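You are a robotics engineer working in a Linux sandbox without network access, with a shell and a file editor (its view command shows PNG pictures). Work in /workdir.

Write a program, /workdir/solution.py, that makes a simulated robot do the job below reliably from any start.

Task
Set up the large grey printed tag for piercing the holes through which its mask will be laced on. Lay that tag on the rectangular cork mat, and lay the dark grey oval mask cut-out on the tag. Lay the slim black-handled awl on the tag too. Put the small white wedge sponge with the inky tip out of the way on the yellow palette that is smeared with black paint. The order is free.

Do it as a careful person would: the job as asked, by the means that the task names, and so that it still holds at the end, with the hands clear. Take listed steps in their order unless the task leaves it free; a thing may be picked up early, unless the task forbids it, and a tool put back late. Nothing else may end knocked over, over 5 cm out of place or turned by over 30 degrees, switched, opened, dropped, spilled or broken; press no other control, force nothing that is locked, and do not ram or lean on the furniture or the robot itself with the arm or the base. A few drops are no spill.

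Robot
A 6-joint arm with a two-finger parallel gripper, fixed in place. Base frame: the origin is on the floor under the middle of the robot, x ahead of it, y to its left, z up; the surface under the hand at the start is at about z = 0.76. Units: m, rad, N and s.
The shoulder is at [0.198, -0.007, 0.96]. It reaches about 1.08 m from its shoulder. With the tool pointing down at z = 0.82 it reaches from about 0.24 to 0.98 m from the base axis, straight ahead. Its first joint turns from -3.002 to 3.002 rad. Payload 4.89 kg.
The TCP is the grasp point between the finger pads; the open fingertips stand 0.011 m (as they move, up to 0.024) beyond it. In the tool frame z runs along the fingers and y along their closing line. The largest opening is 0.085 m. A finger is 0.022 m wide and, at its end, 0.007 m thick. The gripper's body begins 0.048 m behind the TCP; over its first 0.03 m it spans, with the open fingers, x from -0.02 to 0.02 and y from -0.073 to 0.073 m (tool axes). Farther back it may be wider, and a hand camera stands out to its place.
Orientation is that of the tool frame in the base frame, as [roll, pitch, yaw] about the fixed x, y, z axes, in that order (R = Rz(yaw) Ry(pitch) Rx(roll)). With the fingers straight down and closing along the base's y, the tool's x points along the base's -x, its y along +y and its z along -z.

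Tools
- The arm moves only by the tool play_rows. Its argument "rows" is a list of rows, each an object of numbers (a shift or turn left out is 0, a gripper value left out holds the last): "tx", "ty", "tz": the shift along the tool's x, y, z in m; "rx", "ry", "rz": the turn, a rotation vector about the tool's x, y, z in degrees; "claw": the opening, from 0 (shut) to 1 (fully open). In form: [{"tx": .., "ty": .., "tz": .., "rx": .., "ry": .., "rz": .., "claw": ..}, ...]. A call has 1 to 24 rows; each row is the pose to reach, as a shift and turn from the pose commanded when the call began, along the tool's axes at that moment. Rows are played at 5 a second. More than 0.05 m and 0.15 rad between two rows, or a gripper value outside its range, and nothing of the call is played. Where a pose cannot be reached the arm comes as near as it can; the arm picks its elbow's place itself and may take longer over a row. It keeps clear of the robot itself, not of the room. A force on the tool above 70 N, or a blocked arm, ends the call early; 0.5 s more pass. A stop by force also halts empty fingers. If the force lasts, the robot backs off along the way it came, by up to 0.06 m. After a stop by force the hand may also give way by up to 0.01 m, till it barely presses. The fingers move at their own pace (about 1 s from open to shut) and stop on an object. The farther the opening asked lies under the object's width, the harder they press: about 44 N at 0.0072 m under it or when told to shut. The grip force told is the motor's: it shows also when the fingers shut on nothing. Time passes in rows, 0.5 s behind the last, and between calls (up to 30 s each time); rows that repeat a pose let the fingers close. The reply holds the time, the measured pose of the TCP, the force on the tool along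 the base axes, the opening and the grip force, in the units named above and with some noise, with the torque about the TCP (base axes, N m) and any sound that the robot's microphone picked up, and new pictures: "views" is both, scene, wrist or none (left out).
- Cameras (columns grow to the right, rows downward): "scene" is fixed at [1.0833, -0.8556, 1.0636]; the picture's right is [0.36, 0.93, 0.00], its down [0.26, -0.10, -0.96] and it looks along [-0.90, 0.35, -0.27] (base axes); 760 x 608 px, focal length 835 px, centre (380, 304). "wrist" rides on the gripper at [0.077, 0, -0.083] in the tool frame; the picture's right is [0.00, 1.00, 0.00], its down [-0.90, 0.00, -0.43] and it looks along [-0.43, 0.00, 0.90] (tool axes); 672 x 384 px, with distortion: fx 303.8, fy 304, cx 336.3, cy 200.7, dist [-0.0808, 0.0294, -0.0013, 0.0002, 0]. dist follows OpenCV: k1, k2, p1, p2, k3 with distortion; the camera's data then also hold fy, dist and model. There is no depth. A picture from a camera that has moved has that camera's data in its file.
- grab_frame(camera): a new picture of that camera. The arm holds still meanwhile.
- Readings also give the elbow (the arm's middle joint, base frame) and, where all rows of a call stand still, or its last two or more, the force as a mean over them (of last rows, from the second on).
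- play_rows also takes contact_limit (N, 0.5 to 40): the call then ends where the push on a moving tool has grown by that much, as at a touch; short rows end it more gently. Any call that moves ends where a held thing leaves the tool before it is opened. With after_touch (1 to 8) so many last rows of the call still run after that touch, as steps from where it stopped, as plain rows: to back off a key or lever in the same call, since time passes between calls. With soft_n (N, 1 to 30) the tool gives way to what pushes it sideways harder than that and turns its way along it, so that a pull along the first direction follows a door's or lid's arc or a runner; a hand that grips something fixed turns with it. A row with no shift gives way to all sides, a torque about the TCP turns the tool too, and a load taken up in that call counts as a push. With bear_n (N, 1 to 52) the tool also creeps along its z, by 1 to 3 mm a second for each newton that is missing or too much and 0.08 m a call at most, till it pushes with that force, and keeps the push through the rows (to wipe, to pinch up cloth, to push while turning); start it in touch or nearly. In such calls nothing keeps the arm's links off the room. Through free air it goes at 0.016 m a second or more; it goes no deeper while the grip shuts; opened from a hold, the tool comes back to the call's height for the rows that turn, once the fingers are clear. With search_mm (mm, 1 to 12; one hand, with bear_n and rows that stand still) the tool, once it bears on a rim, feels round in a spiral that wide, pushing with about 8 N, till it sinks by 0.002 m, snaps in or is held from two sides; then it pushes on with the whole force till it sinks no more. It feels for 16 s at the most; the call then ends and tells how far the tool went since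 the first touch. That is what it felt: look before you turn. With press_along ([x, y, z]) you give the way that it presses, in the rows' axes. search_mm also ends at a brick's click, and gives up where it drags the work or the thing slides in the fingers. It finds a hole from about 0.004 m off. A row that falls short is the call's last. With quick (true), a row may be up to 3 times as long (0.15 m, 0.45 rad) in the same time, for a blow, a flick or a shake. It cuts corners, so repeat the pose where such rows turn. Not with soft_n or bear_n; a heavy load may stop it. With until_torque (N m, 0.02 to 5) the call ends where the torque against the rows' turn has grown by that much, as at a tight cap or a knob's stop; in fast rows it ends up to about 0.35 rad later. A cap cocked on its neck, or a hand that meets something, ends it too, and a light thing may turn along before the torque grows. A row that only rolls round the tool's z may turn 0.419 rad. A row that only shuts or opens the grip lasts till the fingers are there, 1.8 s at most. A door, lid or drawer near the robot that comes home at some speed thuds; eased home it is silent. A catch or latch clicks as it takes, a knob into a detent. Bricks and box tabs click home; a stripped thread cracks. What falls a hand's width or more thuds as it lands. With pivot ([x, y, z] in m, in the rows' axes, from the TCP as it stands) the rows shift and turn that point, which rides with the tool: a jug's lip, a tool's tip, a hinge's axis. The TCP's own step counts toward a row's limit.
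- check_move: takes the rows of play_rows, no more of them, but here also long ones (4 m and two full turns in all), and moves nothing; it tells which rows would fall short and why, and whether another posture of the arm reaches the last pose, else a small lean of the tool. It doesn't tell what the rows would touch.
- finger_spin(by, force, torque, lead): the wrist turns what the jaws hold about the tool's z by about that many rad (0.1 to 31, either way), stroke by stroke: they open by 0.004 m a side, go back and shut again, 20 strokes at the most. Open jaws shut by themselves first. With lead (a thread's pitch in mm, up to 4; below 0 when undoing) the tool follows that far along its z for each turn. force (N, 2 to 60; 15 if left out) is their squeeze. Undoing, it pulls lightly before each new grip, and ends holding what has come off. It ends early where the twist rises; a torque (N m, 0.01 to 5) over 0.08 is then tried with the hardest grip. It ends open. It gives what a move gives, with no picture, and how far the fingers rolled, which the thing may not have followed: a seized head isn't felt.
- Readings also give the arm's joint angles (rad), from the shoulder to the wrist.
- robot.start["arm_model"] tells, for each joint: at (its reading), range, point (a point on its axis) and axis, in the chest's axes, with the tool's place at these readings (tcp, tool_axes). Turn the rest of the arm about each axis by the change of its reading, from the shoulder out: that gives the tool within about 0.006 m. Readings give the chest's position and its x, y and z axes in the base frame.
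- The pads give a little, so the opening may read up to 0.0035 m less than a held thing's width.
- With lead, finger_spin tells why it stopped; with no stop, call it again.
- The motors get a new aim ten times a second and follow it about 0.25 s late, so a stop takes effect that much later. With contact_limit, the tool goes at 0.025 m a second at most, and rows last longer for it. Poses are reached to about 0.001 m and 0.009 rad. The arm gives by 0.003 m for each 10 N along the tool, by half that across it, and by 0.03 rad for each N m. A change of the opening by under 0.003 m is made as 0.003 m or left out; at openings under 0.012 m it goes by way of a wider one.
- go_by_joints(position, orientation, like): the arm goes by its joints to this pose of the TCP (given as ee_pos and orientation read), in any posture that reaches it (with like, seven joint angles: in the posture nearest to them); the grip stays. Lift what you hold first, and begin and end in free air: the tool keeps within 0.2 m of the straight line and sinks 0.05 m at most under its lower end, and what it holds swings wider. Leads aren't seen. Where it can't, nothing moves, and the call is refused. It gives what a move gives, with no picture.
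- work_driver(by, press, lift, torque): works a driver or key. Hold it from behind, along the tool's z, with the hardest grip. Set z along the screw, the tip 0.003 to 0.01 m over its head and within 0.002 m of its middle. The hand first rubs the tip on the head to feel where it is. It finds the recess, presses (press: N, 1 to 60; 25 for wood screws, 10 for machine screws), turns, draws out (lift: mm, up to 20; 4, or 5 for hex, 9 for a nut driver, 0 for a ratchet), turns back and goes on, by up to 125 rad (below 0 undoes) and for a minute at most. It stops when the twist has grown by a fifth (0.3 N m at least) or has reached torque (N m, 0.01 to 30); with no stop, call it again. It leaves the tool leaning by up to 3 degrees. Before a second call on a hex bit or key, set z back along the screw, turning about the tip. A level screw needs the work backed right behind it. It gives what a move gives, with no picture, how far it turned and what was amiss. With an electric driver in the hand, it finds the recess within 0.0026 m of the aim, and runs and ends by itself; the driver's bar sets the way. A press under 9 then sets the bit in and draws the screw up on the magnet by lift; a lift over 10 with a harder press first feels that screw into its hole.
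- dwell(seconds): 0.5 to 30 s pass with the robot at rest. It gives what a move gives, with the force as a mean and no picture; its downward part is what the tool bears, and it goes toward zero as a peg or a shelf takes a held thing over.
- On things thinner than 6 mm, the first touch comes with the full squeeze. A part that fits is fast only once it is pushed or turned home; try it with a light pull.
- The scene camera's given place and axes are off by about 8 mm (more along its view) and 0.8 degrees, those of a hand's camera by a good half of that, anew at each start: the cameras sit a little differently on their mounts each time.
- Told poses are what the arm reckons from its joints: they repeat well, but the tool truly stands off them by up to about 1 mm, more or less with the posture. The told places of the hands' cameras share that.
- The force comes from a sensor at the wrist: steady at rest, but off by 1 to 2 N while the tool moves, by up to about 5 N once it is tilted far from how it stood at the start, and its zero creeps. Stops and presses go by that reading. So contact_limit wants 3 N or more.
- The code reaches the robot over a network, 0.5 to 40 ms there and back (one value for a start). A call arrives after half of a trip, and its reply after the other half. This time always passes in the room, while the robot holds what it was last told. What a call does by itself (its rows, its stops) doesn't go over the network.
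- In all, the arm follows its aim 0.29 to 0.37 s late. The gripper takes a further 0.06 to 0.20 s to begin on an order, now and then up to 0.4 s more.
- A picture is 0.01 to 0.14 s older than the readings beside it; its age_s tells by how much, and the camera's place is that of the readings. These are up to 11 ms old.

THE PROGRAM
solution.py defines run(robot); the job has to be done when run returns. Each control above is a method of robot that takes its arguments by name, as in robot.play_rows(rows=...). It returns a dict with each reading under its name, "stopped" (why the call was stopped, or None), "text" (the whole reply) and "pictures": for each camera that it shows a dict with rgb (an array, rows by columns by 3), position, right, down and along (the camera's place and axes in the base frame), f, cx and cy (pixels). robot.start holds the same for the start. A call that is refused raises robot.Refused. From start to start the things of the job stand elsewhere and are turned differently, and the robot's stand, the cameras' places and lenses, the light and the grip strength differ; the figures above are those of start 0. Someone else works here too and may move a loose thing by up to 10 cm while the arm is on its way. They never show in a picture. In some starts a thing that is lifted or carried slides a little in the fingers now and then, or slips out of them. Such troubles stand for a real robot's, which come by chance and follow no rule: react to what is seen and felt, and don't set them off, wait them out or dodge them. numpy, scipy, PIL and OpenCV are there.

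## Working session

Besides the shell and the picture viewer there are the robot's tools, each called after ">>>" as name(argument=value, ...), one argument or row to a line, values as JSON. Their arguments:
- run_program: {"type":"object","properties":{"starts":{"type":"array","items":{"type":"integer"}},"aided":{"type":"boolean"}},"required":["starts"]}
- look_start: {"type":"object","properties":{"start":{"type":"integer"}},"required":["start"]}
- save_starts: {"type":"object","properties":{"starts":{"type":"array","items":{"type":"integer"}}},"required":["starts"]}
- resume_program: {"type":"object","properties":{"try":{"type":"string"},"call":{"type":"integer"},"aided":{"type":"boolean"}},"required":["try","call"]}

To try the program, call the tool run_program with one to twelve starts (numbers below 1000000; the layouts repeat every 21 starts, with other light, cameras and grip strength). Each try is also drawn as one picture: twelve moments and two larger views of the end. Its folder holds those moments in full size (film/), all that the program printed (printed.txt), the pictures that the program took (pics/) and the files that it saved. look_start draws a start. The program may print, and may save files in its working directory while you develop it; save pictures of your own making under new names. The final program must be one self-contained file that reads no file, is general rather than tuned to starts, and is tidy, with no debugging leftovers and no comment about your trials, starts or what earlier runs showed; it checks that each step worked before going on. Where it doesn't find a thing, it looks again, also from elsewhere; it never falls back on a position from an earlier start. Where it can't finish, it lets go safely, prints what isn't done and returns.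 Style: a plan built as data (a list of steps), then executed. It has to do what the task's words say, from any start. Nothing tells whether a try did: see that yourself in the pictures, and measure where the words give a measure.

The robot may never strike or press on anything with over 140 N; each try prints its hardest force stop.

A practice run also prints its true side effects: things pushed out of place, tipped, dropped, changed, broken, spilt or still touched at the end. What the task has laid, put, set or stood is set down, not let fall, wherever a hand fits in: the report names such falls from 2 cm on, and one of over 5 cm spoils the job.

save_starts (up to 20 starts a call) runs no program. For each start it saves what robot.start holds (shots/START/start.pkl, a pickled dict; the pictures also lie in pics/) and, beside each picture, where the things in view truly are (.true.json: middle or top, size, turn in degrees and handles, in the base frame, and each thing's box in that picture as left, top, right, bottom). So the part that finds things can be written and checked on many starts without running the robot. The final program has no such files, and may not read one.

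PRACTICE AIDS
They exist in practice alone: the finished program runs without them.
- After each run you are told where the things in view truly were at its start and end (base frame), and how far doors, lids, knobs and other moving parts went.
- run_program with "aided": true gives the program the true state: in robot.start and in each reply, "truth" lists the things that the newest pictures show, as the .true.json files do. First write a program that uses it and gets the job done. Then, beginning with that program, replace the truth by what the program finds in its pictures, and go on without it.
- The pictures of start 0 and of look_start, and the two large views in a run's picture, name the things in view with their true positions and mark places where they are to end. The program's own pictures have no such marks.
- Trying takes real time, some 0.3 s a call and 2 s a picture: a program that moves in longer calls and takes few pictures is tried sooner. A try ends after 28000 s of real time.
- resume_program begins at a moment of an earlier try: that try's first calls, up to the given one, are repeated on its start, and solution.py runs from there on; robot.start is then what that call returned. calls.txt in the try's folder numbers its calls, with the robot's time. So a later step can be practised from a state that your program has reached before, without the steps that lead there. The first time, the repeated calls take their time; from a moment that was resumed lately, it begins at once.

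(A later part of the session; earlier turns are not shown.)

```bash
cd /workdir && ls && cat build.sh && wc -l dev/p*.py dev/tail.py && cat dev/p0.py dev/p3.py
```

```text
build.sh
dev
pics
runs
shots
solution.py
start0
tab.py
#!/bin/bash
cd /workdir
if [ "$1" = final ]; then cat dev/p[0-7].py | grep -v '#DEV' > solution.py; else cat dev/p[0-7].py dev/tail.py > solution.py; fi
python3 -m py_compile solution.py && wc -l solution.py; rm -rf __pycache__
   58 dev/p0.py
  172 dev/p1.py
  235 dev/p2.py
  157 dev/p3.py
   96 dev/p4.py
  184 dev/p5.py
  213 dev/p6.py
  304 dev/p7.py
   35 dev/tail.py
 1454 total
"""Set up the printed tag for piercing.

The sponge goes onto the palette, the tag onto the cork mat, and the mask and
the awl onto the tag.  Everything is found in the wrist camera's pictures.
Thin cards are taken by their faces where they overhang their support.
"""
import functools
import itertools
from dataclasses import dataclass

import cv2
import numpy as np
from scipy import ndimage
from scipy.optimize import least_squares
from scipy.spatial.transform import Rotation

UP = np.array([0.0, 0.0, 1.0])
TABLE_GUESS = 0.76
FULL_OPENING = 0.085
CAMERA_AT = np.array([0.077, 0.0, -0.083])
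CAMERA_TILT = np.radians(25.5)


class Trouble(Exception):
    """A step did not work out; the message says what was seen or felt."""


# ---------------------------------------------------------------- geometry

def heading(angle):
    return np.array([np.cos(angle), np.sin(angle), 0.0])


def bearing(vector):
    return float(np.arctan2(vector[1], vector[0]))


def wrap(angle, period=2 * np.pi):
    return (angle + period / 2) % period - period / 2


def turn(rotation_vector):
    return Rotation.from_rotvec(rotation_vector).as_matrix()


def turn_between(first, second):
    """Rotation vector from one orientation to another, in the first one's axes."""
    return Rotation.from_matrix(first.T @ second).as_rotvec()


def at_height(point, z):
    return np.array([point[0], point[1], z])


def gap(first, second):
    """Horizontal distance."""
    return float(np.hypot(first[0] - second[0], first[1] - second[1]))


# --------------------------------------------------------------------- arm

@dataclass
class Pose:
    """The TCP's place, the tool's axes and the opening of the fingers."""
    at: np.ndarray
    axes: np.ndarray
    opening: float

    def moved(self, shift):
        return Pose(self.at + shift, self.axes, self.opening)

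    def opened(self, opening):
        return Pose(self.at, self.axes, opening)

    def world(self, points):
        return self.at + points @ self.axes.T


def downward(yaw):
    """Fingers straight down, the camera on the side that yaw points to."""
    return np.column_stack([heading(yaw), heading(yaw - np.pi / 2), -UP])


def slanted(yaw, pitch, side):
    """One finger over the other, pointing along yaw and down by pitch; side +1 has the camera on the left."""
    x, z = side * heading(yaw + np.pi / 2), heading(yaw) * np.cos(pitch) - UP * np.sin(pitch)
    return np.column_stack([x, np.cross(z, x), z])


def finger_reach(opening):
    """How far the fingertips stand beyond the TCP; they swing on links."""
    return np.sqrt(0.0575 ** 2 - (0.037 - (FULL_OPENING - opening) / 2) ** 2) - 0.033


def hand_balls(opening):
    """The hand as balls (x, y, z, radius) in the tool frame."""
    half, tip = opening / 2, finger_reach(opening)
    finger = [(x, half + 0.004, tip - back, 0.005) for x in (-0.006, 0.006) for back in (0.005, 0.015, 0.025)]
    finger += [(0, half + 0.011, tip - 0.04, 0.014), (0, 0.6 * half + 0.03, tip - 0.065, 0.017), (0, 0.056, -0.068, 0.018)]
    balls = finger + [(x, -y, z, r) for x, y, z, r in finger]
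    balls += [(0, 0, -0.085, 0.04), (0, 0, -0.125, 0.042), (0, 0, -0.17, 0.042)]
    balls += [(0.08, 0, -0.094, 0.024), (0.05, 0, -0.108, 0.012), (-0.046, 0, -0.085, 0.019), (-0.046, 0, -0.103, 0.019)]
    return np.array(balls)


class Chain:
    """The arm's kinematics, from the model that the robot gives."""

    def __init__(self, start):
        model = start["arm_model"]
        chest, chest_axes = np.array(start["chest position"]), np.array(start["chest axes"])
        real = [k for k, axis in enumerate(model["axis"]) if np.any(axis)]
        self.home = np.array(model["at"])[real]
        self.low, self.high = np.array(model["range"])[real].T
        self.points = chest + np.array(model["point"])[real] @ chest_axes
        self.axes = np.array(model["axis"])[real] @ chest_axes
        self.axes /= np.linalg.norm(self.axes, axis=1, keepdims=True)
        self.tcp = chest + np.array(model["tcp"]) @ chest_axes
        self.tool = Rotation.from_euler("xyz", start["orientation"]).as_matrix()
        self.base = at_height(self.points[0], 0)

    def forward(self, angles):
        """The TCP, the tool's axes, and each joint's point and axis."""
        rotation, shift, points, axes = np.eye(3), np.zeros(3), [], []
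        for step, point, axis in zip(turn(self.axes * (angles - self.home)[:, None]), self.points, self.axes):
            points.append(rotation @ point + shift)
            axes.append(rotation @ axis)
            rotation = rotation @ step
            shift = points[-1] - rotation @ point
        return rotation @ self.tcp + shift, rotation @ self.tool, np.array(points), np.array(axes)

    def solve(self, pose, spare=0.0):
        """Joint angles in the start's posture, or None if they are not within their ranges by spare."""
        angles = self.home.copy()
        angles[0] += wrap(bearing(pose.at - self.base) - bearing(self.tcp - self.base))
        axes = self.forward(angles)[1]
        angles[5] += turn_between(axes, pose.axes)[2]
        for _ in range(30):
            tcp, axes, points, joint_axes = self.forward(angles)
            error = np.concatenate([pose.at - tcp, axes @ turn_between(axes, pose.axes)])
            if np.abs(error).max() < 1e-4:
                angles[5] = wrap(angles[5])
                return angles if np.all((angles > self.low + spare) & (angles < self.high - spare)) else None
            jacobian = np.vstack([np.cross(joint_axes, tcp - points).T, joint_axes.T])
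            change = np.linalg.solve(jacobian.T @ jacobian + 1e-5 * np.eye(6), jacobian.T @ error)
            angles += change * min(1.0, 0.4 / np.abs(change).max())
            angles[2] = max(angles[2], 0.02)
        return None

    def reaches(self, *poses):
        return all(self.solve(pose, 0.15) is not None for pose in poses)

    def wrist_balls(self, angles):
        points = self.forward(angles)[2]
        return np.column_stack([points[3:5], [0.065, 0.065]])


class Arm:
    """Moves the tool through poses given in the base frame."""

    def __init__(self, robot):
        self.robot = robot
        self.chain = Chain(robot.start)
        self.reading = robot.start
        self.aim = self.pose

    @property
    def pose(self):
        axes = Rotation.from_euler("xyz", self.reading["orientation"]).as_matrix()
        return Pose(np.array(self.reading["ee_pos"]), axes, min(self.reading["opening"], FULL_OPENING))

    def settle(self):
        """Reckon further moves from where the tool really is."""
        self.aim = self.pose.opened(self.aim.opening)

    def steps(self, way, stride, swing):
        poses, last = [], self.aim
        for pose in way:
            rotation = turn_between(last.axes, pose.axes)
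            count = int(max(np.linalg.norm(pose.at - last.at) / stride, np.linalg.norm(rotation) / swing)) + 1
            for part in np.arange(1, count + 1) / count:
                poses.append(Pose(last.at + (pose.at - last.at) * part, last.axes @ turn(rotation * part),
                                  last.opening + (pose.opening - last.opening) * part))
            last = pose
        return poses

    def row(self, pose):
        shift = (pose.at - self.aim.at) @ self.aim.axes
        rotation = np.degrees(turn_between(self.aim.axes, pose.axes))
        values = (*shift, *rotation, np.clip(pose.opening / FULL_OPENING, 0, 1))
        return dict(zip(("tx", "ty", "tz", "rx", "ry", "rz", "claw"), map(float, values)))

    def play(self, way, stride=0.04, swing=0.13, **options):
        """Go through the poses; returns why the robot stopped early, or None."""
        poses = self.steps(way, stride, swing)
        for first in range(0, len(poses), 24):
            part = poses[first:first + 24]
            self.reading = self.robot.play_rows(rows=[self.row(pose) for pose in part], **options)
            self.aim = part[-1]
            stopped = self.reading["stopped"]
            if not stopped and (np.linalg.norm(self.pose.at - self.aim.at) > 0.01
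                                or np.linalg.norm(turn_between(self.pose.axes, self.aim.axes)) > 0.08):
                stopped = "the arm fell short"
            if stopped:
                self.settle()
                return stopped
        return None

    def move(self, *way, **options):
        stopped = self.play(way, **options)
        if stopped:
            raise Trouble(stopped)

    def set_opening(self, opening):
        self.move(*[self.aim.opened(opening)] * 3)
```

```bash
cd /workdir && cat dev/p6.py dev/tail.py
```

```text
# ------------------------------------------------------ moving and looking

WANTED_ROOM = 0.014


def look_pose(point, height, yaw, slant=np.zeros(3)):
    """The camera over the point, which then shows in the part of the picture that the fingers leave free."""
    axes = turn(slant) @ leaning(yaw, 0, 13)
    return Pose(point + turn(slant) @ UP * height - axes @ CAMERA_AT, axes, FULL_OPENING)


class Scout:
    """Travels over the table without touching anything, and keeps track of the things on it."""

    def __init__(self, robot):
        self.robot, self.arm = robot, Arm(robot)
        self.mount = np.zeros(6)
        self.bench = None
        self.grip = None
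        self.fresh = []
        self.seen_in = {}
        scene = robot.start["pictures"]["scene"]
        ray = np.add(scene["along"], np.multiply(scene["down"], (0.6 * len(scene["rgb"]) - scene["cy"]) / scene["f"]))
        self.centre = scene["position"] + ray * (TABLE_GUESS - scene["position"][2]) / ray[2]

    def route(self, goal, floor, aside):
        """Up to the floor, across with a bow to one side, and down; None if that is out of reach."""
        chain, start = self.arm.chain, self.arm.aim
        ends = [pose.moved(UP * max(floor - pose.at[2], 0)) for pose in (start, goal)]
        first, last = (chain.solve(pose) for pose in ends)
        if first is None or last is None:
            return None
        line, rotation = ends[1].at - ends[0].at, turn_between(start.axes, goal.axes)
        count = int(max(np.abs(last - first).max() / 0.11, (np.linalg.norm(line) + 2 * abs(aside)) / 0.025)) + 1
        way = ends[:1]
        for part in np.arange(1, count) / count:
            axes = start.axes @ turn(rotation * part)
            if abs(last[5] - first[5]) > 2:
                axes = chain.forward(first + (last - first) * part)[1]
            bow = heading(bearing(line) + np.pi / 2) * aside * np.sin(np.pi * part)
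            way.append(Pose(ends[0].at + line * part + bow, axes, start.opening + (goal.opening - start.opening) * part))
        return way + [ends[1], goal] if all(chain.solve(pose) is not None for pose in way[2::4]) else None

    def travel(self, goal):
        """An empty hand goes high over everything; a load goes as low as the things around allow."""
        start, load = self.arm.aim, self.grip and self.grip.load
        floor = min(start.at[2], goal.at[2])
        if not self.grip and gap(start.at, goal.at) > 0.03:
            floor = max(floor, self.centre[2] + 0.14)
        tops = self.bench.obstacles(self.grip and self.grip.thing) if self.bench else np.zeros((0, 3))
        enough = min([0.02] + [room(balls_at(pose, load), tops) - 0.003 for pose in (start, goal)])
        choices = itertools.product(np.arange(0, 0.2, 0.02), (0, 0.04, -0.04, 0.08, -0.08) if self.grip else (0,))
        best, most = None, -0.005
        for lift, aside in sorted(choices, key=lambda choice: choice[0] + 0.3 * abs(choice[1])):
            way = self.route(goal, floor + lift, aside)
            if way:
                spare = min(room(balls_at(pose, load), tops) for pose in way)
                if spare > most:
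                    best, most = way, spare
                if most >= enough:
                    break
        if best is None:
            raise Trouble("there is no free way for the hand")
        dev('travel', np.round(goal.at, 3), 'lift %.2f aside %.2f room %.3f' % (lift, aside, most)) if self.grip else 0  #DEV
        self.arm.move(*best, stride=0.03 if self.grip else 0.045)
        self.arm.settle()

    def choose(self, options, *ignored):
        """Of (cost, poses, result), the result with the best balance of cost and room that is in reach."""
        chain, tops = self.arm.chain, self.bench.obstacles(*ignored)
        best, best_value = None, -np.inf
        for cost, poses, result in sorted(options, key=lambda option: option[0]):
            if WANTED_ROOM - cost <= best_value:
                break
            poses = poses() if callable(poses) else poses
            spare = min([WANTED_ROOM] + [room(balls_at(pose), tops) for pose in poses])
            if spare < -0.003 or spare - cost <= best_value:
                continue
            angles = list(itertools.takewhile(lambda q: q is not None, (chain.solve(pose, 0.15) for pose in poses)))
            if len(angles) == len(poses):
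                wrists = np.vstack([chain.wrist_balls(q) for q in angles])
                if min(room(wrists, tops), self.bench.over_table(wrists)) > 0:
                    best, best_value = result, spare - cost
                    self.why = 'room %.4f cost %.4f' % (spare, cost)  #DEV
        return best

    def picture(self):
        view = View(self.robot.grab_frame(camera="wrist")["pictures"]["wrist"], self.mount, self.arm.pose.opening)
        devshot(self, view)  #DEV
        return view

    def survey(self):
        """Pictures from three arcs over the part of the table that the scene camera is trained on."""
        chain, views = self.arm.chain, []
        distance, middle = gap(self.centre, chain.base), bearing(self.centre - chain.base)
        fan = np.radians([-28, -14, 0, 14, 28]) * (1 if bearing(self.arm.aim.at - chain.base) < middle else -1)
        for farther, facing in ((-0.16, 1.5 * np.pi), (0.03, np.pi), (0.2, 0.5 * np.pi)):
            for angle in middle + fan:
                poses = (look_pose(chain.base + heading(angle) * radius + UP * self.centre[2], 0.36, angle + facing)
                         for radius in np.arange(distance + farther, 0.3, -0.02))
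                pose = next((pose for pose in poses if chain.reaches(pose)), None)
                if pose:
                    self.travel(pose)
                    views.append(self.picture())
            fan = -fan
        return views

    def touch_down(self, pose):
        """Lower the hand to just over the pose, then on until it meets something."""
        self.arm.move(pose.moved(UP * 0.009), stride=0.015)
        stopped = self.arm.play([pose.moved(-UP * 0.012)], stride=0.002, contact_limit=3.5)
        if not stopped or "changed by" not in stopped:
            raise Trouble(stopped or "nothing was felt where the surface should be")

    def feel_table(self):
        """The table's height, by a light touch on a bare spot."""
        bench = self.bench
        bare = ndimage.distance_transform_edt((blur(bench.marks, 2) < 0.1) & (bench.insets > 0.03)) * bench.grid.pitch
        spots = bench.grid.world(*(10 * np.array(np.nonzero(bare[::10, ::10].T > 0.02))))
        poses = [standing(spot, downward(bearing(self.arm.chain.base - spot)), [0.03], bench.table) for spot in spots]
        pose = self.choose((0.05 * gap(pose.at, self.centre), [pose.moved(UP * 0.05), pose], pose) for pose in poses)
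        if pose is None:
            return bench.table
        self.travel(pose.moved(UP * 0.05))
        self.touch_down(pose)
        height = self.arm.pose.at[2] - finger_reach(pose.opening)
        self.arm.move(pose.moved(UP * 0.05))
        return height

    def explore(self):
        """Learn the camera's mount, the table and the places of all things."""
        self.arm.move(self.arm.aim.moved(UP * max(self.centre[2] + 0.24 - self.arm.aim.at[2], 0)).opened(FULL_OPENING))
        views = self.survey()
        self.mount[:] = calibrate(views, self.centre)
        self.bench = Bench(views, self.centre)
        self.centre = at_height(self.centre, self.feel_table())
        self.mount[:] = calibrate(views, self.centre)
        self.bench = Bench(views, self.centre)
        dev('table %.4f' % self.centre[2], np.round(self.mount, 4))  #DEV
        for thing in (MAT, PALETTE, TAG, MASK, AWL, SPONGE):
            place = self.bench.search(thing, views)
            devplace('survey', place)  #DEV
            if place.score >= thing.least_score:
                self.bench.take_out(place)
                self.bench.places[thing] = place

    def look(self, place, apart_from):
        """A picture of a place from above, taken well away from these earlier ones."""
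        outward = heading(bearing(place.at - self.arm.chain.base) - np.pi / 2)
        along = heading(bearing(place.at - self.arm.chain.base))
        slants = [0 * along] + [outward * a for a in (0.2, 0.4)] + [along * a + outward * b for a in (0.3, -0.3) for b in (0, 0.25)]
        height = 0.25 + 0.5 * place.thing.radius
        options = []
        for yaw, slant in itertools.product(np.radians(np.arange(0, 360, 15)), slants):
            pose = look_pose(place.at, height, yaw, slant)
            camera = pose.world(CAMERA_AT)
            breadth = np.abs((place.outline - place.at) @ heading(yaw)).max()
            cost = (0.02 * np.linalg.norm(slant) + 0.5 * max(breadth - 0.065, 0)
                    + 0.002 * np.linalg.norm(turn_between(self.arm.aim.axes, pose.axes))
                    + sum(max(0.12 - gap(camera, view.told_at), 0) for view in apart_from))
            options.append((cost, [pose], pose))
        pose = self.choose(options)
        if pose is None:
            raise Trouble(f"the camera cannot get over the {place.thing.name}")
        self.travel(pose)
        self.fresh.append(self.picture())
        return self.fresh[-1]

    def spot(self, expected, views, reach):
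        """The best fit near the expected place, at the height that the thing has there."""
        thing, bench = expected.thing, self.bench
        place = find(thing, views[-1:], expected.at, reach)
        level = bench.level(thing, place.at)
        if thing is MASK and len(views) > 1:
            place = max((views[-1].slid(place, z) for z in np.arange(bench.table, bench.table + 0.08, 0.001)),
                        key=lambda p: likeness(views[-2:], p.outline, Grid(p.at + UP * thing.rise, 0.06, 0.001)) or 0)
            level = place.at[2] if bench.is_raised(place) else bench.level(thing, place.at)
        if abs(level - expected.at[2]) > 0.002:
            place = find(thing, views[-1:], views[-1].slid(place, level).at, 0.02)
        devplace('spot', place)  #DEV
        return views[-1].slid(place, level)

    def locate(self, thing):
        """Where a thing lies now.  Looks where it was, then from other sides, then all over the table."""
        for searched in (False, True):
            expected, views = self.bench.places.get(thing), []
            if searched or expected is None:
                expected = self.bench.search(thing, self.survey())
            for attempt in range(4):
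                reusable = [view for view in self.fresh if not views and view.shows(expected)]
                views.append(reusable[-1] if reusable else self.look(expected, views))
                if thing is MASK and attempt == 0 and self.bench.is_raised(expected):
                    views.append(self.look(expected, views))
                place = self.spot(expected, views, 0.13 if attempt < 2 else 0.2)
                if place.score >= thing.least_score:
                    unmeasured = thing is MASK and len(views) < 2 and gap(place.at, expected.at) > 0.04
                    if views[-1].shows(place) and not unmeasured:
                        self.bench.places[thing], self.seen_in[thing] = place, views[-1]
                        return place
                    expected = place
        self.bench.places.pop(thing, None)
        raise Trouble(f"the {thing.name} is nowhere to be seen")

    def confirm(self, thing):
        """A last look before touching: raises Trouble if the thing no longer lies as it was seen."""
        place = self.bench.places[thing]
        grid = Grid(place.at + UP * thing.rise, thing.radius + 0.02, 0.001)
        alike = likeness([self.seen_in[thing], self.picture()], place.outline, grid)
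        dev('confirm', thing.name, alike and round(alike, 2))  #DEV
        self.fresh = []
        if alike is not None and alike < 0.35:
            raise Trouble(f"the {thing.name} has been moved")

# ---- dev logging
import pickle, traceback
EXCL=None
OUT=open('out.txt','w'); LOG=[]; TRUTH={}; NOW={}
NAMES=dict(tag='printed tag',mat='cork piercing mat',mask='mask cut-out',awl='awl',sponge='wedge sponge',palette='paint palette')
def dev(*x): print(*x,file=OUT,flush=True)
def devshot(w,view): LOG[-1].update(pos=w.arm.pose.at,rot=w.arm.pose.axes,opening=w.arm.pose.opening,mount=w.mount.copy(),tag='survey' if w.bench is None else 'look'); w.bench and dev('  pic',len(LOG)-1)
def devplace(label,p):
    t=TRUTH.get(NAMES[p.thing.name]); e=''
    if t: e='err %.0fmm'%(1000*gap(p.at,t.get('centre',t.get('top'))))
    dev('  %s %s %.2f'%(label,p.thing.name,p.score),np.round(p.at,4),'%.0f'%np.degrees(wrap(p.yaw)),e)
class Spy:
    def __init__(s,r): s.r=r; s.start=r.start; s.Refused=r.Refused; s.n=0
    def __getattr__(s,k):
        def call(**kw):
            rep=getattr(s.r,k)(**kw); s.n+=1
            if rep.get('stopped') and 'changed by' not in rep['stopped']: dev('  STOP call',s.n,rep['stopped'][:200])
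            if k=='grab_frame': LOG.append(dict(pic=rep['pictures'][kw['camera']],truth=rep.get('truth'),call=s.n))
            for t in rep.get('truth') or []:
                n=t['name']
                if 'top' in t and n!='cork piercing mat' or 'centre' in t and n=='cork piercing mat': continue
                c=np.array(t.get('centre',t.get('top')))
                if k=='grab_frame' or 'play' in k:
                    o=NOW.get(n)
                    if o is None: NOW[n]=c
                    elif np.linalg.norm(o-c)>0.004 and k=='grab_frame': dev('     [moved call %d] %s'%(s.n,n),o,'->',c,t.get('yaw'),t.get('tilt')); NOW[n]=c
                TRUTH[n]=t
            return rep
        return call
_run=run
def run(robot):
    try: _run(Spy(robot))
    except Exception: dev(traceback.format_exc()); print('CRASH',traceback.format_exc()[-300:])
    pickle.dump(LOG,open('log.pkl','wb'))
```

```bash
cd /workdir && cat dev/p7.py
```

```text
# ---------------------------------------------------------------- handling

@dataclass
class Step:
    thing: Thing
    onto: Thing
    goals: object        # yields (cost, place) for the thing
    core: float          # share of the thing's outline that has to lie over the support

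    def __str__(self):
        return f"lay the {self.thing.name} on the {self.onto.name}"


class Worker(Scout):
    """Takes things up and lays them down."""

    def holds(self):
        reading = self.arm.reading
        if self.grip.thing is SPONGE:
            return reading["finger_force"] > 0.5
        return reading["opening"] > (0.008 if self.grip.thing is AWL else 0.00025)

    def plan_transfer(self, place, grips, goals):
        """A grip and a goal such that the hand fits in at both ends."""
        goals, options = sorted(goals, key=lambda goal: goal[0])[:120], []
        for grip in grips:
            taking, laying = [placed(pose, place) for pose in grip.taking()] if place else [], grip.laying()
            if self.choose([(0, taking, True)] if taking else [], grip.thing) or not taking:
                options += [(grip.cost + cost, functools.partial(both_ends, taking, laying, goal), (grip, goal))
                            for cost, goal in goals]
        return self.choose(options, grips[0].thing) if grips else None

    def take(self, place, grip):
        arm = self.arm
        over, near, there = (placed(pose, place) for pose in grip.taking())
        self.travel(over)
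        self.confirm(place.thing)
        if isinstance(grip, Pinch):
            arm.move(near, stride=0.02)
            arm.move(there, stride=0.005, contact_limit=6)
            arm.set_opening(grip.shut)
        else:
            arm.move(near.moved(UP * 0.025), stride=0.02)
            arm.move(near, there, stride=0.005, contact_limit=6)
            arm.move(*(placed(pose, place) for pose in grip.shutting(self.bench.is_raised(place))), stride=0.006)
        self.grip = grip
        arm.move(arm.aim.moved(UP * 0.028), stride=0.01)
        dev('took', place.thing.name, arm.reading['opening'], arm.reading['finger_force'])  #DEV
        if not self.holds():
            raise Trouble(f"the {place.thing.name} is not in the fingers")

    def lay(self, goal):
        arm, grip = self.arm, self.grip
        aim = goal if isinstance(grip, Pinch) else grip.aimed(goal)
        there = placed(grip.carrying, aim)
        self.travel(there.moved(UP * 0.025))
        dev('over', goal.thing.name, arm.reading['opening'], arm.reading['finger_force'])  #DEV
        if not self.holds():
            raise Trouble(f"the {goal.thing.name} is no longer in the fingers")
        self.touch_down(there)
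        dev('touch dz %.4f' % (arm.pose.at[2] - there.at[2]), arm.reading['contact_force'])  #DEV
        self.bench.places[goal.thing], self.grip, self.fresh = goal, None, []
        if isinstance(grip, Pinch):
            arm.move(arm.aim.moved(UP * 0.0008))
            arm.set_opening(grip.release)
            arm.move(arm.aim.moved(UP * 0.02), stride=0.005)
        else:
            arm.set_opening(grip.WIDE)
            arm.move(*(placed(pose, aim) for pose in grip.letting_down()), stride=0.004, swing=0.06)
        arm.move(placed(grip.laying()[0 if isinstance(grip, Pinch) else -1], aim), stride=0.025)

    def move_thick(self, thing, goals):
        place = self.locate(thing)
        plan = self.plan_transfer(place, list(pinches(thing)), goals)
        if plan is None:
            raise Trouble(f"the hand does not fit in at the {thing.name} or where it is to go")
        dev('plan', thing.name, self.why, 'grip cost %.4f' % plan[0].cost)  #DEV
        self.take(place, plan[0])
        self.lay(plan[1])

    def free_bites(self, place, margin):
        """The bites at which the lower finger passes the table by this margin."""
        return [bite for bite in bites(place.thing)
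                if all(self.bench.over_table(balls_at(placed(pose, place))) > margin for pose in bite.taking()[1:])]

    def pushing(self, place, direction, distance):
        """First and last pose of two fingers that push a card by its rear edge; None if they do not fit in."""
        opening = min(0.035, 0.3 * place.thing.width)
        ahead, left = heading(direction), heading(direction + np.pi / 2)
        rim = place.world(trace(place.thing.outline)[0]) - place.at
        rear, met = (rim @ ahead).min(), (rim @ ahead)[np.abs(rim @ left) > opening / 2].min()
        options = []
        for flip, tilt in itertools.product((0, np.pi), (0, 12, -12, 24, -24)):
            first = standing(place.at + ahead * (rear - 0.017), leaning(direction + flip, 0, tilt), [opening], place.at[2])
            last = first.moved(ahead * (distance + met - rear + 0.006))
            way = [first.moved(UP * 0.06)] + [first.moved((last.at - first.at) * part) for part in (0, 0.33, 0.67, 1)]
            options.append((0.0004 * abs(tilt) + 0.0001 * flip, way, (first, last)))
        return self.choose(options, AWL, place.thing)

    def push(self, place, direction, distance):
        """Slide a card; the fingertips keep a light pressure on the table, so that they do not ride up on it."""
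        arm, poses = self.arm, self.pushing(place, direction, distance)
        if poses is None:
            raise Trouble(f"the hand does not fit in behind the {place.thing.name}")
        first, last = poses
        self.travel(first.moved(UP * 0.06))
        unloaded = arm.reading["contact_force"][2]
        self.confirm(place.thing)
        self.touch_down(first)
        count = int(gap(first.at, last.at) / 0.04) + 1
        self.bench.places[place.thing] = place.moved(heading(direction) * distance)
        for _ in range(count):
            missing = 3.5 - (arm.reading["contact_force"][2] - unloaded)
            dev('   push F %.1f z %.4f' % (3.5 - missing, arm.pose.at[2]))  #DEV
            pressed = arm.aim.moved(-UP * np.clip(0.0003 * missing, -0.001, 0.0012))
            arm.move(pressed, pressed.moved((last.at - first.at) / count), stride=0.005, contact_limit=18)
        back = arm.aim.moved(UP * 0.004 - heading(direction) * 0.002)
        arm.move(back, back.moved(UP * 0.06))

    def slide_cost(self, place, direction, distance):
        """What it costs to slide a card over this stretch, and the points that it sweeps."""
        bench = self.bench
        points = place.filled()
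        swept = np.vstack([points + heading(direction) * part for part in np.arange(0.008, distance + 0.012, 0.008)])
        swept = swept[np.unique(np.rint(swept / 0.005), axis=0, return_index=True)[1]]
        bumps = np.sum(bench.read(bench.heights, swept) > 0.007)
        bumps += sum(np.sum(bench.places[thing].depth(swept) > 0) for thing in (MAT, PALETTE) if thing in bench.places)
        return 1 + distance / 0.2 + bench.read(bench.marks, swept).sum() / 25 + bumps / 3, swept

    def plan_slides(self, place):
        """The first of one or two pushes that leave the card overhanging the table's edge, and all that they need clear."""
        directions = place.yaw + np.arange(4) * np.pi / 2
        keep = min(0.018, 0.13 * place.thing.length)
        plans = []
        for first, shift in [(None, 0)] + list(itertools.product(directions, (0.03, 0.06, 0.09, 0.12))):
            middle = place.moved(heading(first or 0) * shift)
            for second in directions if self.bench.inset(middle.at)[0] > keep else []:
                if first is not None and abs(np.cos(first - second)) > 0.5:
                    continue
                lengths = np.arange(0.005, 0.6, 0.005)
                insets = self.bench.inset(middle.at + np.outer(lengths, heading(second)))
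                if insets.min() < keep:
                    ends = [length for length, inset in zip(lengths[:(insets < keep).argmax()], insets) if inset < keep + 0.018]
                    pushes = [(place, first, shift)] * (first is not None)
                    if ends:
                        plans.append((sum(self.slide_cost(*push)[0] for push in pushes + [(middle, second, ends[0])]),
                                      pushes, middle, second, ends))
        for cost, pushes, middle, direction, ends in sorted(plans, key=lambda plan: plan[0]):
            for length in ends:
                end = middle.moved(heading(direction) * length)
                options = [(bite.cost, poses, poses) for bite in self.free_bites(end, 0.006 if length == ends[-1] else 0.012)
                           for poses in [[placed(pose, end) for pose in bite.taking()]]]
                poses = self.choose(options, AWL, place.thing)
                whole = pushes + [(middle, direction, length)]
                if poses and all(self.pushing(*push) for push in whole):
                    hand = np.vstack([balls_at(pose)[:, :3] for pose in poses])
                    swept = [self.slide_cost(*push)[1] for push in whole] + [hand[hand[:, 2] < self.bench.table + 0.035]]
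                    dev('slides cost %.1f' % cost, [(round(np.degrees(p[1])), round(p[2], 3)) for p in whole])  #DEV
                    return whole[0], np.vstack(swept)
        raise Trouble(f"there is no way to slide the {place.thing.name} to the table's edge")

    def in_the_way(self, points):
        """The awl or the sponge, if it lies on the table among these points."""
        for thing in (AWL, SPONGE):
            place = self.bench.places.get(thing)
            if place and place.at[2] < self.bench.table + 0.004 and place.depth(points).max() > -0.14:
                place = self.locate(thing)
                if place.depth(points).max() > -0.014:
                    return place
        return None

    def move_card(self, thing, goals):
        """A card is taken where it overhangs; from the bare table it is first slid to the edge, a stretch at a time."""
        goals = list(goals)
        for _ in range(10):
            place = self.locate(thing)
            plan = self.plan_transfer(place, self.free_bites(place, 0.004), goals)
            if plan:
                dev('plan', thing.name, self.why, 'bite', round(np.degrees(plan[0].yaw + place.yaw)), round(plan[0].aside, 3), plan[0].side, 'lay', round(np.degrees(wrap(plan[0].yaw + plan[1].yaw))))  #DEV
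                self.take(place, plan[0])
                return self.lay(plan[1])
            if self.bench.is_raised(place):
                break
            (_, direction, distance), needed = self.plan_slides(place)
            blocking = self.in_the_way(needed)
            if blocking:
                self.move_thick(blocking.thing, out_of_the_way(self.bench, blocking, needed))
            else:
                self.push(place, direction, distance / np.ceil(distance / 0.13))
        raise Trouble(f"the fingers cannot get under the {thing.name}")

    def straighten(self, card, support):
        """Push the corner of a card that sticks out the most back to the rim of its support."""
        corners = support.own(card.outline)
        beyond = np.abs(corners) - [support.thing.length / 2, support.thing.width / 2]
        corner, axis = np.unravel_index(beyond.argmax(), beyond.shape)
        outward = np.eye(2)[axis] * np.sign(corners[corner, axis])
        point = corners[corner] - np.eye(2)[1 - axis] * np.sign(corners[corner, 1 - axis]) * 0.016
        direction = bearing(support.world(-outward) - support.at)
        options = []
        for flip, tilt in itertools.product((0, np.pi), (0, 12, -12, 24, -24, 36, -36)):
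            first = standing(at_height(support.world(point + outward * 0.018), card.at[2]),
                             leaning(direction + flip, 0, tilt), [0.0], self.bench.table + 0.003)
            last = first.moved(heading(direction) * (beyond.max() + 0.0175 - 0.011 / np.cos(np.radians(tilt))))
            options.append((0.0003 * abs(tilt), [first.moved(UP * 0.05), first, last], (first, last)))
        poses = self.choose(options, card.thing)
        if poses is None:
            raise Trouble(f"the hand cannot get at the {card.thing.name}'s rim")
        first, last = poses
        self.travel(first.moved(UP * 0.05))
        self.fresh = []
        self.arm.move(first, stride=0.005, contact_limit=5)
        self.arm.play([last], stride=0.002, contact_limit=4)
        self.arm.move(first, first.moved(UP * 0.05), stride=0.015)

    def overhang(self, step):
        """How far the thing's core sticks out over its support, as the pictures show it now."""
        support, place = self.locate(step.onto), self.locate(step.thing)
        return -support.depth(place.world(step.thing.outline * step.core)).min()

    def advance(self, step):
        """One try at a step."""
        places = self.bench.places
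        if self.grip:
            plan = self.plan_transfer(None, [self.grip], step.goals(self)) if self.grip.thing is step.thing else None
            return self.lay(plan[1]) if plan else self.let_go()
        support = self.locate(step.onto)
        if step.thing is TAG and TAG in places and support.depth(places[TAG].at)[0] > 0:
            return self.straighten(self.locate(TAG), support)
        (self.move_card if step.thing in (TAG, MASK) else self.move_thick)(step.thing, step.goals(self))

    def perform(self, step):
        """Work at a step until the pictures show it done; returns what stands against that, or None."""
        places, problem = self.bench.places, None
        for attempt in range(8):
            try:
                near = all(thing in places for thing in (step.thing, step.onto)) and \
                    places[step.onto].depth(places[step.thing].at)[0] > -0.02
                if near and not self.grip:
                    overhang = self.overhang(step)
                    dev('overhang', step.thing.name, round(overhang, 4))  #DEV
                    if overhang < 0.003:
                        return None
                    problem = f"it sticks out by {overhang:.3f} m"
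                if attempt < 7:
                    self.advance(step)
            except (Trouble, self.robot.Refused) as trouble:
                dev('TROUBLE', str(trouble)[:150])  #DEV
                problem = str(trouble)
                self.back_off()
        self.let_go()
        return problem or "it is not on there"

    def back_off(self):
        """After trouble: find out whether the load is still there, and rise clear."""
        arm, self.fresh = self.arm, []
        arm.settle()
        if self.grip and not self.holds():
            thing, self.grip = self.grip.thing, None
            below = arm.aim.at + arm.aim.axes[:, 2] * 0.03
            self.bench.places[thing] = Place(thing, at_height(below, self.bench.level(thing, below)), 0)
        if not self.grip:
            arm.play([arm.aim.opened(max(arm.aim.opening, 0.02))] * 2)
        arm.play([arm.aim.moved(UP * (0.02 if self.grip else 0.06))], stride=0.01)

    def let_go(self):
        """Set a load down on whatever is under it."""
        arm = self.arm
        if self.grip:
            arm.play([arm.aim.moved(-UP * 0.2)], stride=0.004, contact_limit=3.5)
            arm.play([arm.aim.opened(0.036)] * 3)
            self.back_off()


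def both_ends(taking, laying, goal):
    return [placed(pose, goal) for pose in laying] + taking


# -------------------------------------------------------------------- plan

PLAN = [
    Step(SPONGE, PALETTE, on_paint, 0.5),
    Step(TAG, MAT, square_on_mat, 1.0),
    Step(MASK, TAG, on_far_half, 0.6),
    Step(AWL, TAG, beside_mask, 0.6),
]


def run(robot):
    worker = Worker(robot)
    try:
        worker.explore()
    except (Trouble, robot.Refused) as trouble:
        print(f"Nothing is done: {trouble}.")
        return
    problems = {}
    for step in PLAN + PLAN:
        dev('== %s  t=%s' % (step, worker.arm.reading['time_s']))  #DEV
        if not problems.get(step.thing):
            problems[step.thing] = "its support is not in place" if problems.get(step.onto) else worker.perform(step)
    for step in PLAN:
        if problems[step.thing]:
            print(f"Not done: {step} ({problems[step.thing]}).")
```

```bash
cd /workdir && cat dev/p4.py dev/p5.py
```

```text
# ------------------------------------------------------------------- bench

class Bench:
    """The table's top and edge, what stands on it, and where the job's things were last seen."""

    def __init__(self, views, centre):
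        self.table = centre[2]
        self.grid = Grid(centre, 0.46, 0.002)
        self.places = {}
        maps = cues(views, self.grid)
        white = np.percentile(maps["light"][maps["seen"] > 0], 90)
        dark = cv2.morphologyEx((blur(maps["light"], 1) < white - 1.0).astype(np.uint8), cv2.MORPH_OPEN, disc(15))
        patches = ndimage.label(dark)[0]
        floor = patches == 1 + np.bincount(patches.ravel())[1:].argmax()
        self.insets = (ndimage.distance_transform_edt(~floor) - ndimage.distance_transform_edt(floor)) * self.grid.pitch
        self.heights = relief(views, self.grid) * (self.insets > 0.012)
        self.marks = maps["busy"] * (self.insets > 0.015) * (1 - 0.8 * blur(maps["dark"], 3))
        self.gather()

    def gather(self):
        """The tops of what stands on the table, as points."""
        tops = cv2.dilate(self.heights, np.ones((2, 2)))[::2, ::2]
        rows, cols = np.nonzero(tops > 0.013)
        self.clutter = self.grid.world(2 * cols - 0.5, 2 * rows - 0.5) + UP * tops[rows, cols, None]

    def read(self, layer, points):
        col, row = np.moveaxis(self.grid.pixel(points), -1, 0)
        return ndimage.map_coordinates(layer, [np.atleast_1d(row), np.atleast_1d(col)], order=1, mode="nearest")

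    def inset(self, points):
        """How far points lie inside the table's edge; negative beyond it."""
        return self.read(self.insets, points)

    def take_out(self, place):
        """Remove a thing of the job from the maps; what holds it up stays under its middle."""
        stencil = np.zeros(self.heights.shape, np.uint8)
        cv2.fillPoly(stencil, [np.rint(self.grid.pixel(place.outline)).astype(np.int32)], 1)
        covered = cv2.dilate(stencil, disc(7)) > 0
        self.heights[covered & (self.heights < place.top - self.table + 0.015)] = 0
        self.marks[covered] = 0
        if self.is_raised(place):
            middle = np.rint(self.grid.pixel(place.at)).astype(int)
            cv2.circle(self.heights, tuple(map(int, middle)), 7, place.at[2] - self.table, -1)
        self.gather()

    def is_raised(self, place):
        return place.at[2] > self.table + 0.02

    def level(self, thing, point):
        """The height of what a thing lies on at that point."""
        under = {TAG: [MAT], MASK: [TAG, MAT], AWL: [TAG, MAT], SPONGE: [PALETTE, TAG, MAT]}.get(thing, [])
        supports = [self.places[other] for other in under if other in self.places]
        return max([self.table] + [place.top for place in supports if place.depth(point)[0] > 0])

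    def obstacles(self, *ignored):
        loose = [place.filled() + UP * thing.thickness for thing, place in self.places.items()
                 if thing not in ignored and place.top > self.table + 0.012]
        return np.vstack([self.clutter] + loose)

    def over_table(self, balls):
        """The least room between the balls and the table."""
        return float(np.min(np.hypot(np.maximum(balls[:, 2] - self.table, 0),
                                     np.maximum(-self.inset(balls[:, :3]), 0)) - balls[:, 3]))

    def raised_spots(self):
        """Middles of level patches above the table."""
        for height in np.arange(0.012, 0.1, 0.003):
            patches, count = ndimage.label(np.abs(self.heights - height) < 0.002)
            for index in np.nonzero(np.bincount(patches.ravel())[1:] > 60)[0] + 1:
                row, col = ndimage.center_of_mass(patches == index)
                yield self.grid.world(col, row) + UP * height

    def search(self, thing, views):
        """The best fit of a thing anywhere on the table."""
        fits = [find(thing, views, self.grid.centre, 0.38)]
        if thing is MASK:
            fits += [find(thing, views, spot, 0.03) for spot in self.raised_spots()]
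        return max(fits, key=lambda place: place.score)


def room(balls, tops):
    """The least room between balls and upright pins with these tops; 5 cm at the most."""
    low, high = (balls[:, :3] - balls[:, 3:] - 0.05).min(0), (balls[:, :3] + balls[:, 3:] + 0.05).max(0)
    tops = tops[np.all(tops > low, 1) & np.all(tops[:, :2] < high[:2], 1)]
    if not len(tops):
        return 0.05
    offsets = balls[:, None, :3] - tops
    offsets[..., 2] = np.maximum(offsets[..., 2], 0)
    return float(min(0.05, (np.linalg.norm(offsets, axis=2).min(1) - balls[:, 3]).min()))


def balls_at(pose, load=None):
    """The hand's balls, and those of what it holds, in the base frame."""
    balls = hand_balls(pose.opening) if load is None else np.vstack([hand_balls(pose.opening), load])
    return np.column_stack([pose.world(balls[:, :3]), balls[:, 3]])

# ------------------------------------------------------------------- grips

def placed(pose, place):
    """A pose given in a thing's own axes, for the thing at that place."""
    spin = turn(UP * place.yaw)
    return Pose(place.at + spin @ pose.at, spin @ pose.axes, pose.opening)


def leaning(yaw, roll, tilt):
    return downward(yaw) @ turn(np.radians([roll, tilt, 0]))


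def standing(point, axes, openings, floor):
    """The pose whose axis runs through the point and whose fingertips come down to the floor at these openings."""
    lowest = min((axes @ [x, y * (opening / 2 + 0.007), finger_reach(opening)])[2]
                 for x in (-0.011, 0.011) for y in (-1, 1) for opening in openings)
    return Pose(point + axes[:, 2] * (floor - lowest - point[2]) / axes[2, 2], axes, openings[0])


@dataclass
class Pinch:
    """A grip from above across a thick thing; poses are in the thing's own axes."""
    thing: Thing
    pose: Pose
    shut: float
    release: float
    cost: float

    @property
    def carrying(self):
        return self.pose.opened(self.shut)

    @property
    def load(self):
        middle = Place(self.thing, UP * self.thing.thickness / 2, 0).filled()
        return np.column_stack([(middle - self.pose.at) @ self.pose.axes, np.full(len(middle), self.thing.thickness / 2)])

    def taking(self):
        return [self.pose.moved(UP * 0.07), self.pose.moved(UP * 0.03), self.pose]

    def laying(self):
        return [self.pose.opened(self.release).moved(UP * rise) for rise in (0.06, 0.03, 0)]


def pinches(thing):
    along, wide, shut, release = {AWL: (-0.014, 0.03, 0.0, 0.022), SPONGE: (0.005, 0.042, 0.016, 0.036)}[thing]
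    rolls = (0, 4, -4, 8, -8, 12, -12) if thing is AWL else (0, 7, -7, 13, -13, 18, -18)
    for yaw, roll, tilt in itertools.product((0, np.pi), rolls, (0, 12, -12, 24, -24)):
        pose = standing(np.array([along, 0, 0.007]), leaning(yaw, roll, tilt), (wide, shut or thing.width), 0.0015)
        yield Pinch(thing, pose, shut, release, 0.0003 * abs(roll) + 0.0002 * abs(tilt))


class Bite:
    """A grip by the faces of a card, at a rim that overhangs; poses are in the card's own axes."""
    SCOOP_PITCH, LAY_PITCH, LEAVE_PITCH = np.radians([35, 42, 62])
    WIDE, DEPTH = 0.028, 0.017
    shut = 0.0

    def __init__(self, thing, yaw, aside, side):
        self.thing, self.yaw, self.aside, self.side = thing, yaw, aside, side
        self.ahead, self.left = heading(yaw), heading(yaw + np.pi / 2)
        rim = trace(thing.outline)[0]
        along, across = rim @ self.ahead[:2], rim @ self.left[:2]
        near = along[np.abs(across - aside) < 0.011].min()
        self.rim, self.span = self.ahead * near + self.left * aside, along.max() - near
        self.cost = 0.05 * abs(aside)

    def under(self, point, pitch, opening, depth):
        """The pose with this point on the lower pad, depth behind its tip."""
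        axes = slanted(self.yaw, pitch, self.side)
        normal = self.ahead * np.sin(pitch) + UP * np.cos(pitch)
        return Pose(point + axes[:, 2] * (depth - finger_reach(opening)) + normal * opening / 2, axes, opening)

    def tipped(self, angle, span=None):
        """Where the rim is when the card is tipped up about a line span ahead of it."""
        return self.rim + (span or self.span) * (self.ahead * (1 - np.cos(angle)) + UP * np.sin(angle))

    @property
    def carrying(self):
        return self.under(self.tipped(self.LAY_PITCH), self.LAY_PITCH, 0, self.DEPTH - 0.001)

    @property
    def load(self):
        points = Place(self.thing, -self.rim, 0).filled(0.012)
        ahead = points @ self.ahead + finger_reach(0) - self.DEPTH
        return np.column_stack([self.side * points @ self.left, 0 * ahead, ahead, np.full(len(ahead), 0.002)])

    def taking(self):
        pose = self.under(self.rim, self.SCOOP_PITCH, self.WIDE, self.DEPTH)
        beside = pose.moved(-self.ahead * 0.027)
        return [beside.moved(UP * 0.08), beside, pose]

    def shutting(self, on_post):
        """Shut and tip the card up.  On a narrow post it is tipped as the fingers close, so that the post stays."""
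        pitch = self.SCOOP_PITCH
        if on_post:
            stages = [(4, 0.024), (8, 0.02), (12, 0.016), (16, 0.012), (28, 0), (35, 0)]
            return [self.under(self.tipped(np.radians(angle), 0.68 * self.span), pitch, opening, self.DEPTH)
                    for angle, opening in stages]
        angles = np.linspace(min(self.WIDE / 2 / self.span, pitch), pitch, 4)[1:]
        return [self.taking()[-1].opened(0)] * 3 + [self.under(self.tipped(a), pitch, 0, self.DEPTH) for a in angles]

    def letting_down(self):
        """With the far edge down and the fingers open: lower the rim, then slip the finger out from under it."""
        pitch, depth = self.LAY_PITCH, self.DEPTH - 0.001
        lowest = np.arcsin(min((depth * np.sin(pitch) + 0.007 * np.cos(pitch) + 0.002) / self.span, 0.6))
        way = [self.under(self.tipped(angle), pitch, self.WIDE, depth)
               for angle in np.linspace(max(pitch - self.WIDE / 2 / self.span, lowest), lowest, 8)]
        tip = self.tipped(lowest) + way[0].axes[:, 2] * depth
        way += [self.under(tip, angle, self.WIDE, 0) for angle in np.linspace(pitch, self.LEAVE_PITCH, 7)]
        return way + [way[-1].moved(-self.ahead * 0.025)]

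    def laying(self):
        way = self.letting_down()
        return [self.carrying.moved(UP * 0.03), way[0], way[7], way[-1], way[-1].moved(UP * 0.06)]

    def aimed(self, goal):
        """Where to aim: a card creeps ahead as it is let down, and turns if it is held off its middle."""
        creep = heading(goal.yaw + self.yaw) * 0.04 * self.span
        return Place(self.thing, goal.at - creep, goal.yaw + 1.3 * self.aside)


def bites(thing):
    for quarter, side in itertools.product(range(4), (-1, 1)):
        breadth = thing.length if quarter % 2 else thing.width
        outmost = breadth / 2 - min(0.02, breadth / 6)
        for aside in (0, outmost, -outmost):
            yield Bite(thing, quarter * np.pi / 2, aside, side)


# ------------------------------------------------------------------- goals

def on_paint(worker):
    """Places for the sponge on the palette's paint, clear of what else lies there; each with its cost."""
    palette = worker.bench.places[PALETTE]
    grid = Grid(palette.at + UP * PALETTE.rise, PALETTE.radius, 0.002)
    maps = cues([worker.seen_in[PALETTE]], grid)
    points = grid.world(*np.nonzero(maps["black"].T > 0.5))
    paint = points[palette.depth(points) > 0.004]
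    middle = at_height(paint.mean(0) if len(paint) > 50 else palette.at, palette.top)
    for shift, yaw in itertools.product((0, 0.008, -0.008, 0.016, -0.016), np.radians(np.arange(0, 360, 20))):
        yield (0.15 * abs(shift) + 0.008 * abs(np.sin(yaw)),
               Place(SPONGE, middle + heading(palette.yaw) * shift, palette.yaw + yaw))


def square_on_mat(worker):
    mat = worker.bench.places[MAT]
    for yaw in (0, np.pi):
        yield 0, Place(TAG, at_height(mat.at, mat.top), mat.yaw + yaw)


def on_far_half(worker):
    """Places for the mask that leave the near strip of the tag to the awl."""
    tag = worker.bench.places[TAG]
    away = heading(tag.yaw + np.pi / 2)
    away *= np.sign(away @ (tag.at - worker.arm.chain.base))
    for along, yaw in itertools.product((0, 0.025, -0.025), np.radians(np.arange(0, 360, 15))):
        breadth = np.abs(MASK.outline @ [np.sin(yaw), np.cos(yaw)]).max()
        shift = heading(tag.yaw) * along + away * max(TAG.width / 2 - breadth - 0.005, 0)
        yield 0.05 * abs(along) + 0.5 * breadth, Place(MASK, at_height(tag.at + shift, tag.top), tag.yaw + yaw)


def beside_mask(worker):
    """Places for the awl along the tag, between the mask and the tag's rim."""
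    tag, mask = worker.bench.places[TAG], worker.bench.places.get(MASK)
    for aside, yaw in itertools.product(np.arange(-0.032, 0.033, 0.002), (0, np.pi)):
        spare = TAG.width / 2 - abs(aside)
        if mask is not None and tag.depth(mask.at)[0] > -0.03:
            across = tag.own(mask.outline)[:, 1]
            spare = min(spare, max(aside - across.max(), across.min() - aside) - 0.003)
        yield 0.02 - spare, Place(AWL, at_height(tag.world([0, aside]), tag.top), tag.yaw + yaw)


def out_of_the_way(bench, place, keep_clear):
    """Bare places on the table near a thing that has to make way."""
    steps = np.arange(-0.24, 0.241, 0.03)
    others = np.vstack([keep_clear] + [other.filled() for thing, other in bench.places.items() if thing is not place.thing])
    for x, y, yaw in itertools.product(steps, steps, np.radians([0, 35, -35, 70, -70])):
        spot = Place(place.thing, at_height(place.at + [x, y, 0], bench.table), place.yaw + yaw)
        points = spot.filled(0.012)
        if bench.inset(points).min() > 0.025 and bench.read(bench.heights, points).max() < 0.005:
            if room(np.column_stack([points, np.zeros(len(points))]), others + UP) > 0.035:
                yield 0.04 * np.hypot(x, y) + 0.002 * abs(yaw) + 0.04 * bench.read(bench.marks, points).mean(), spot
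```

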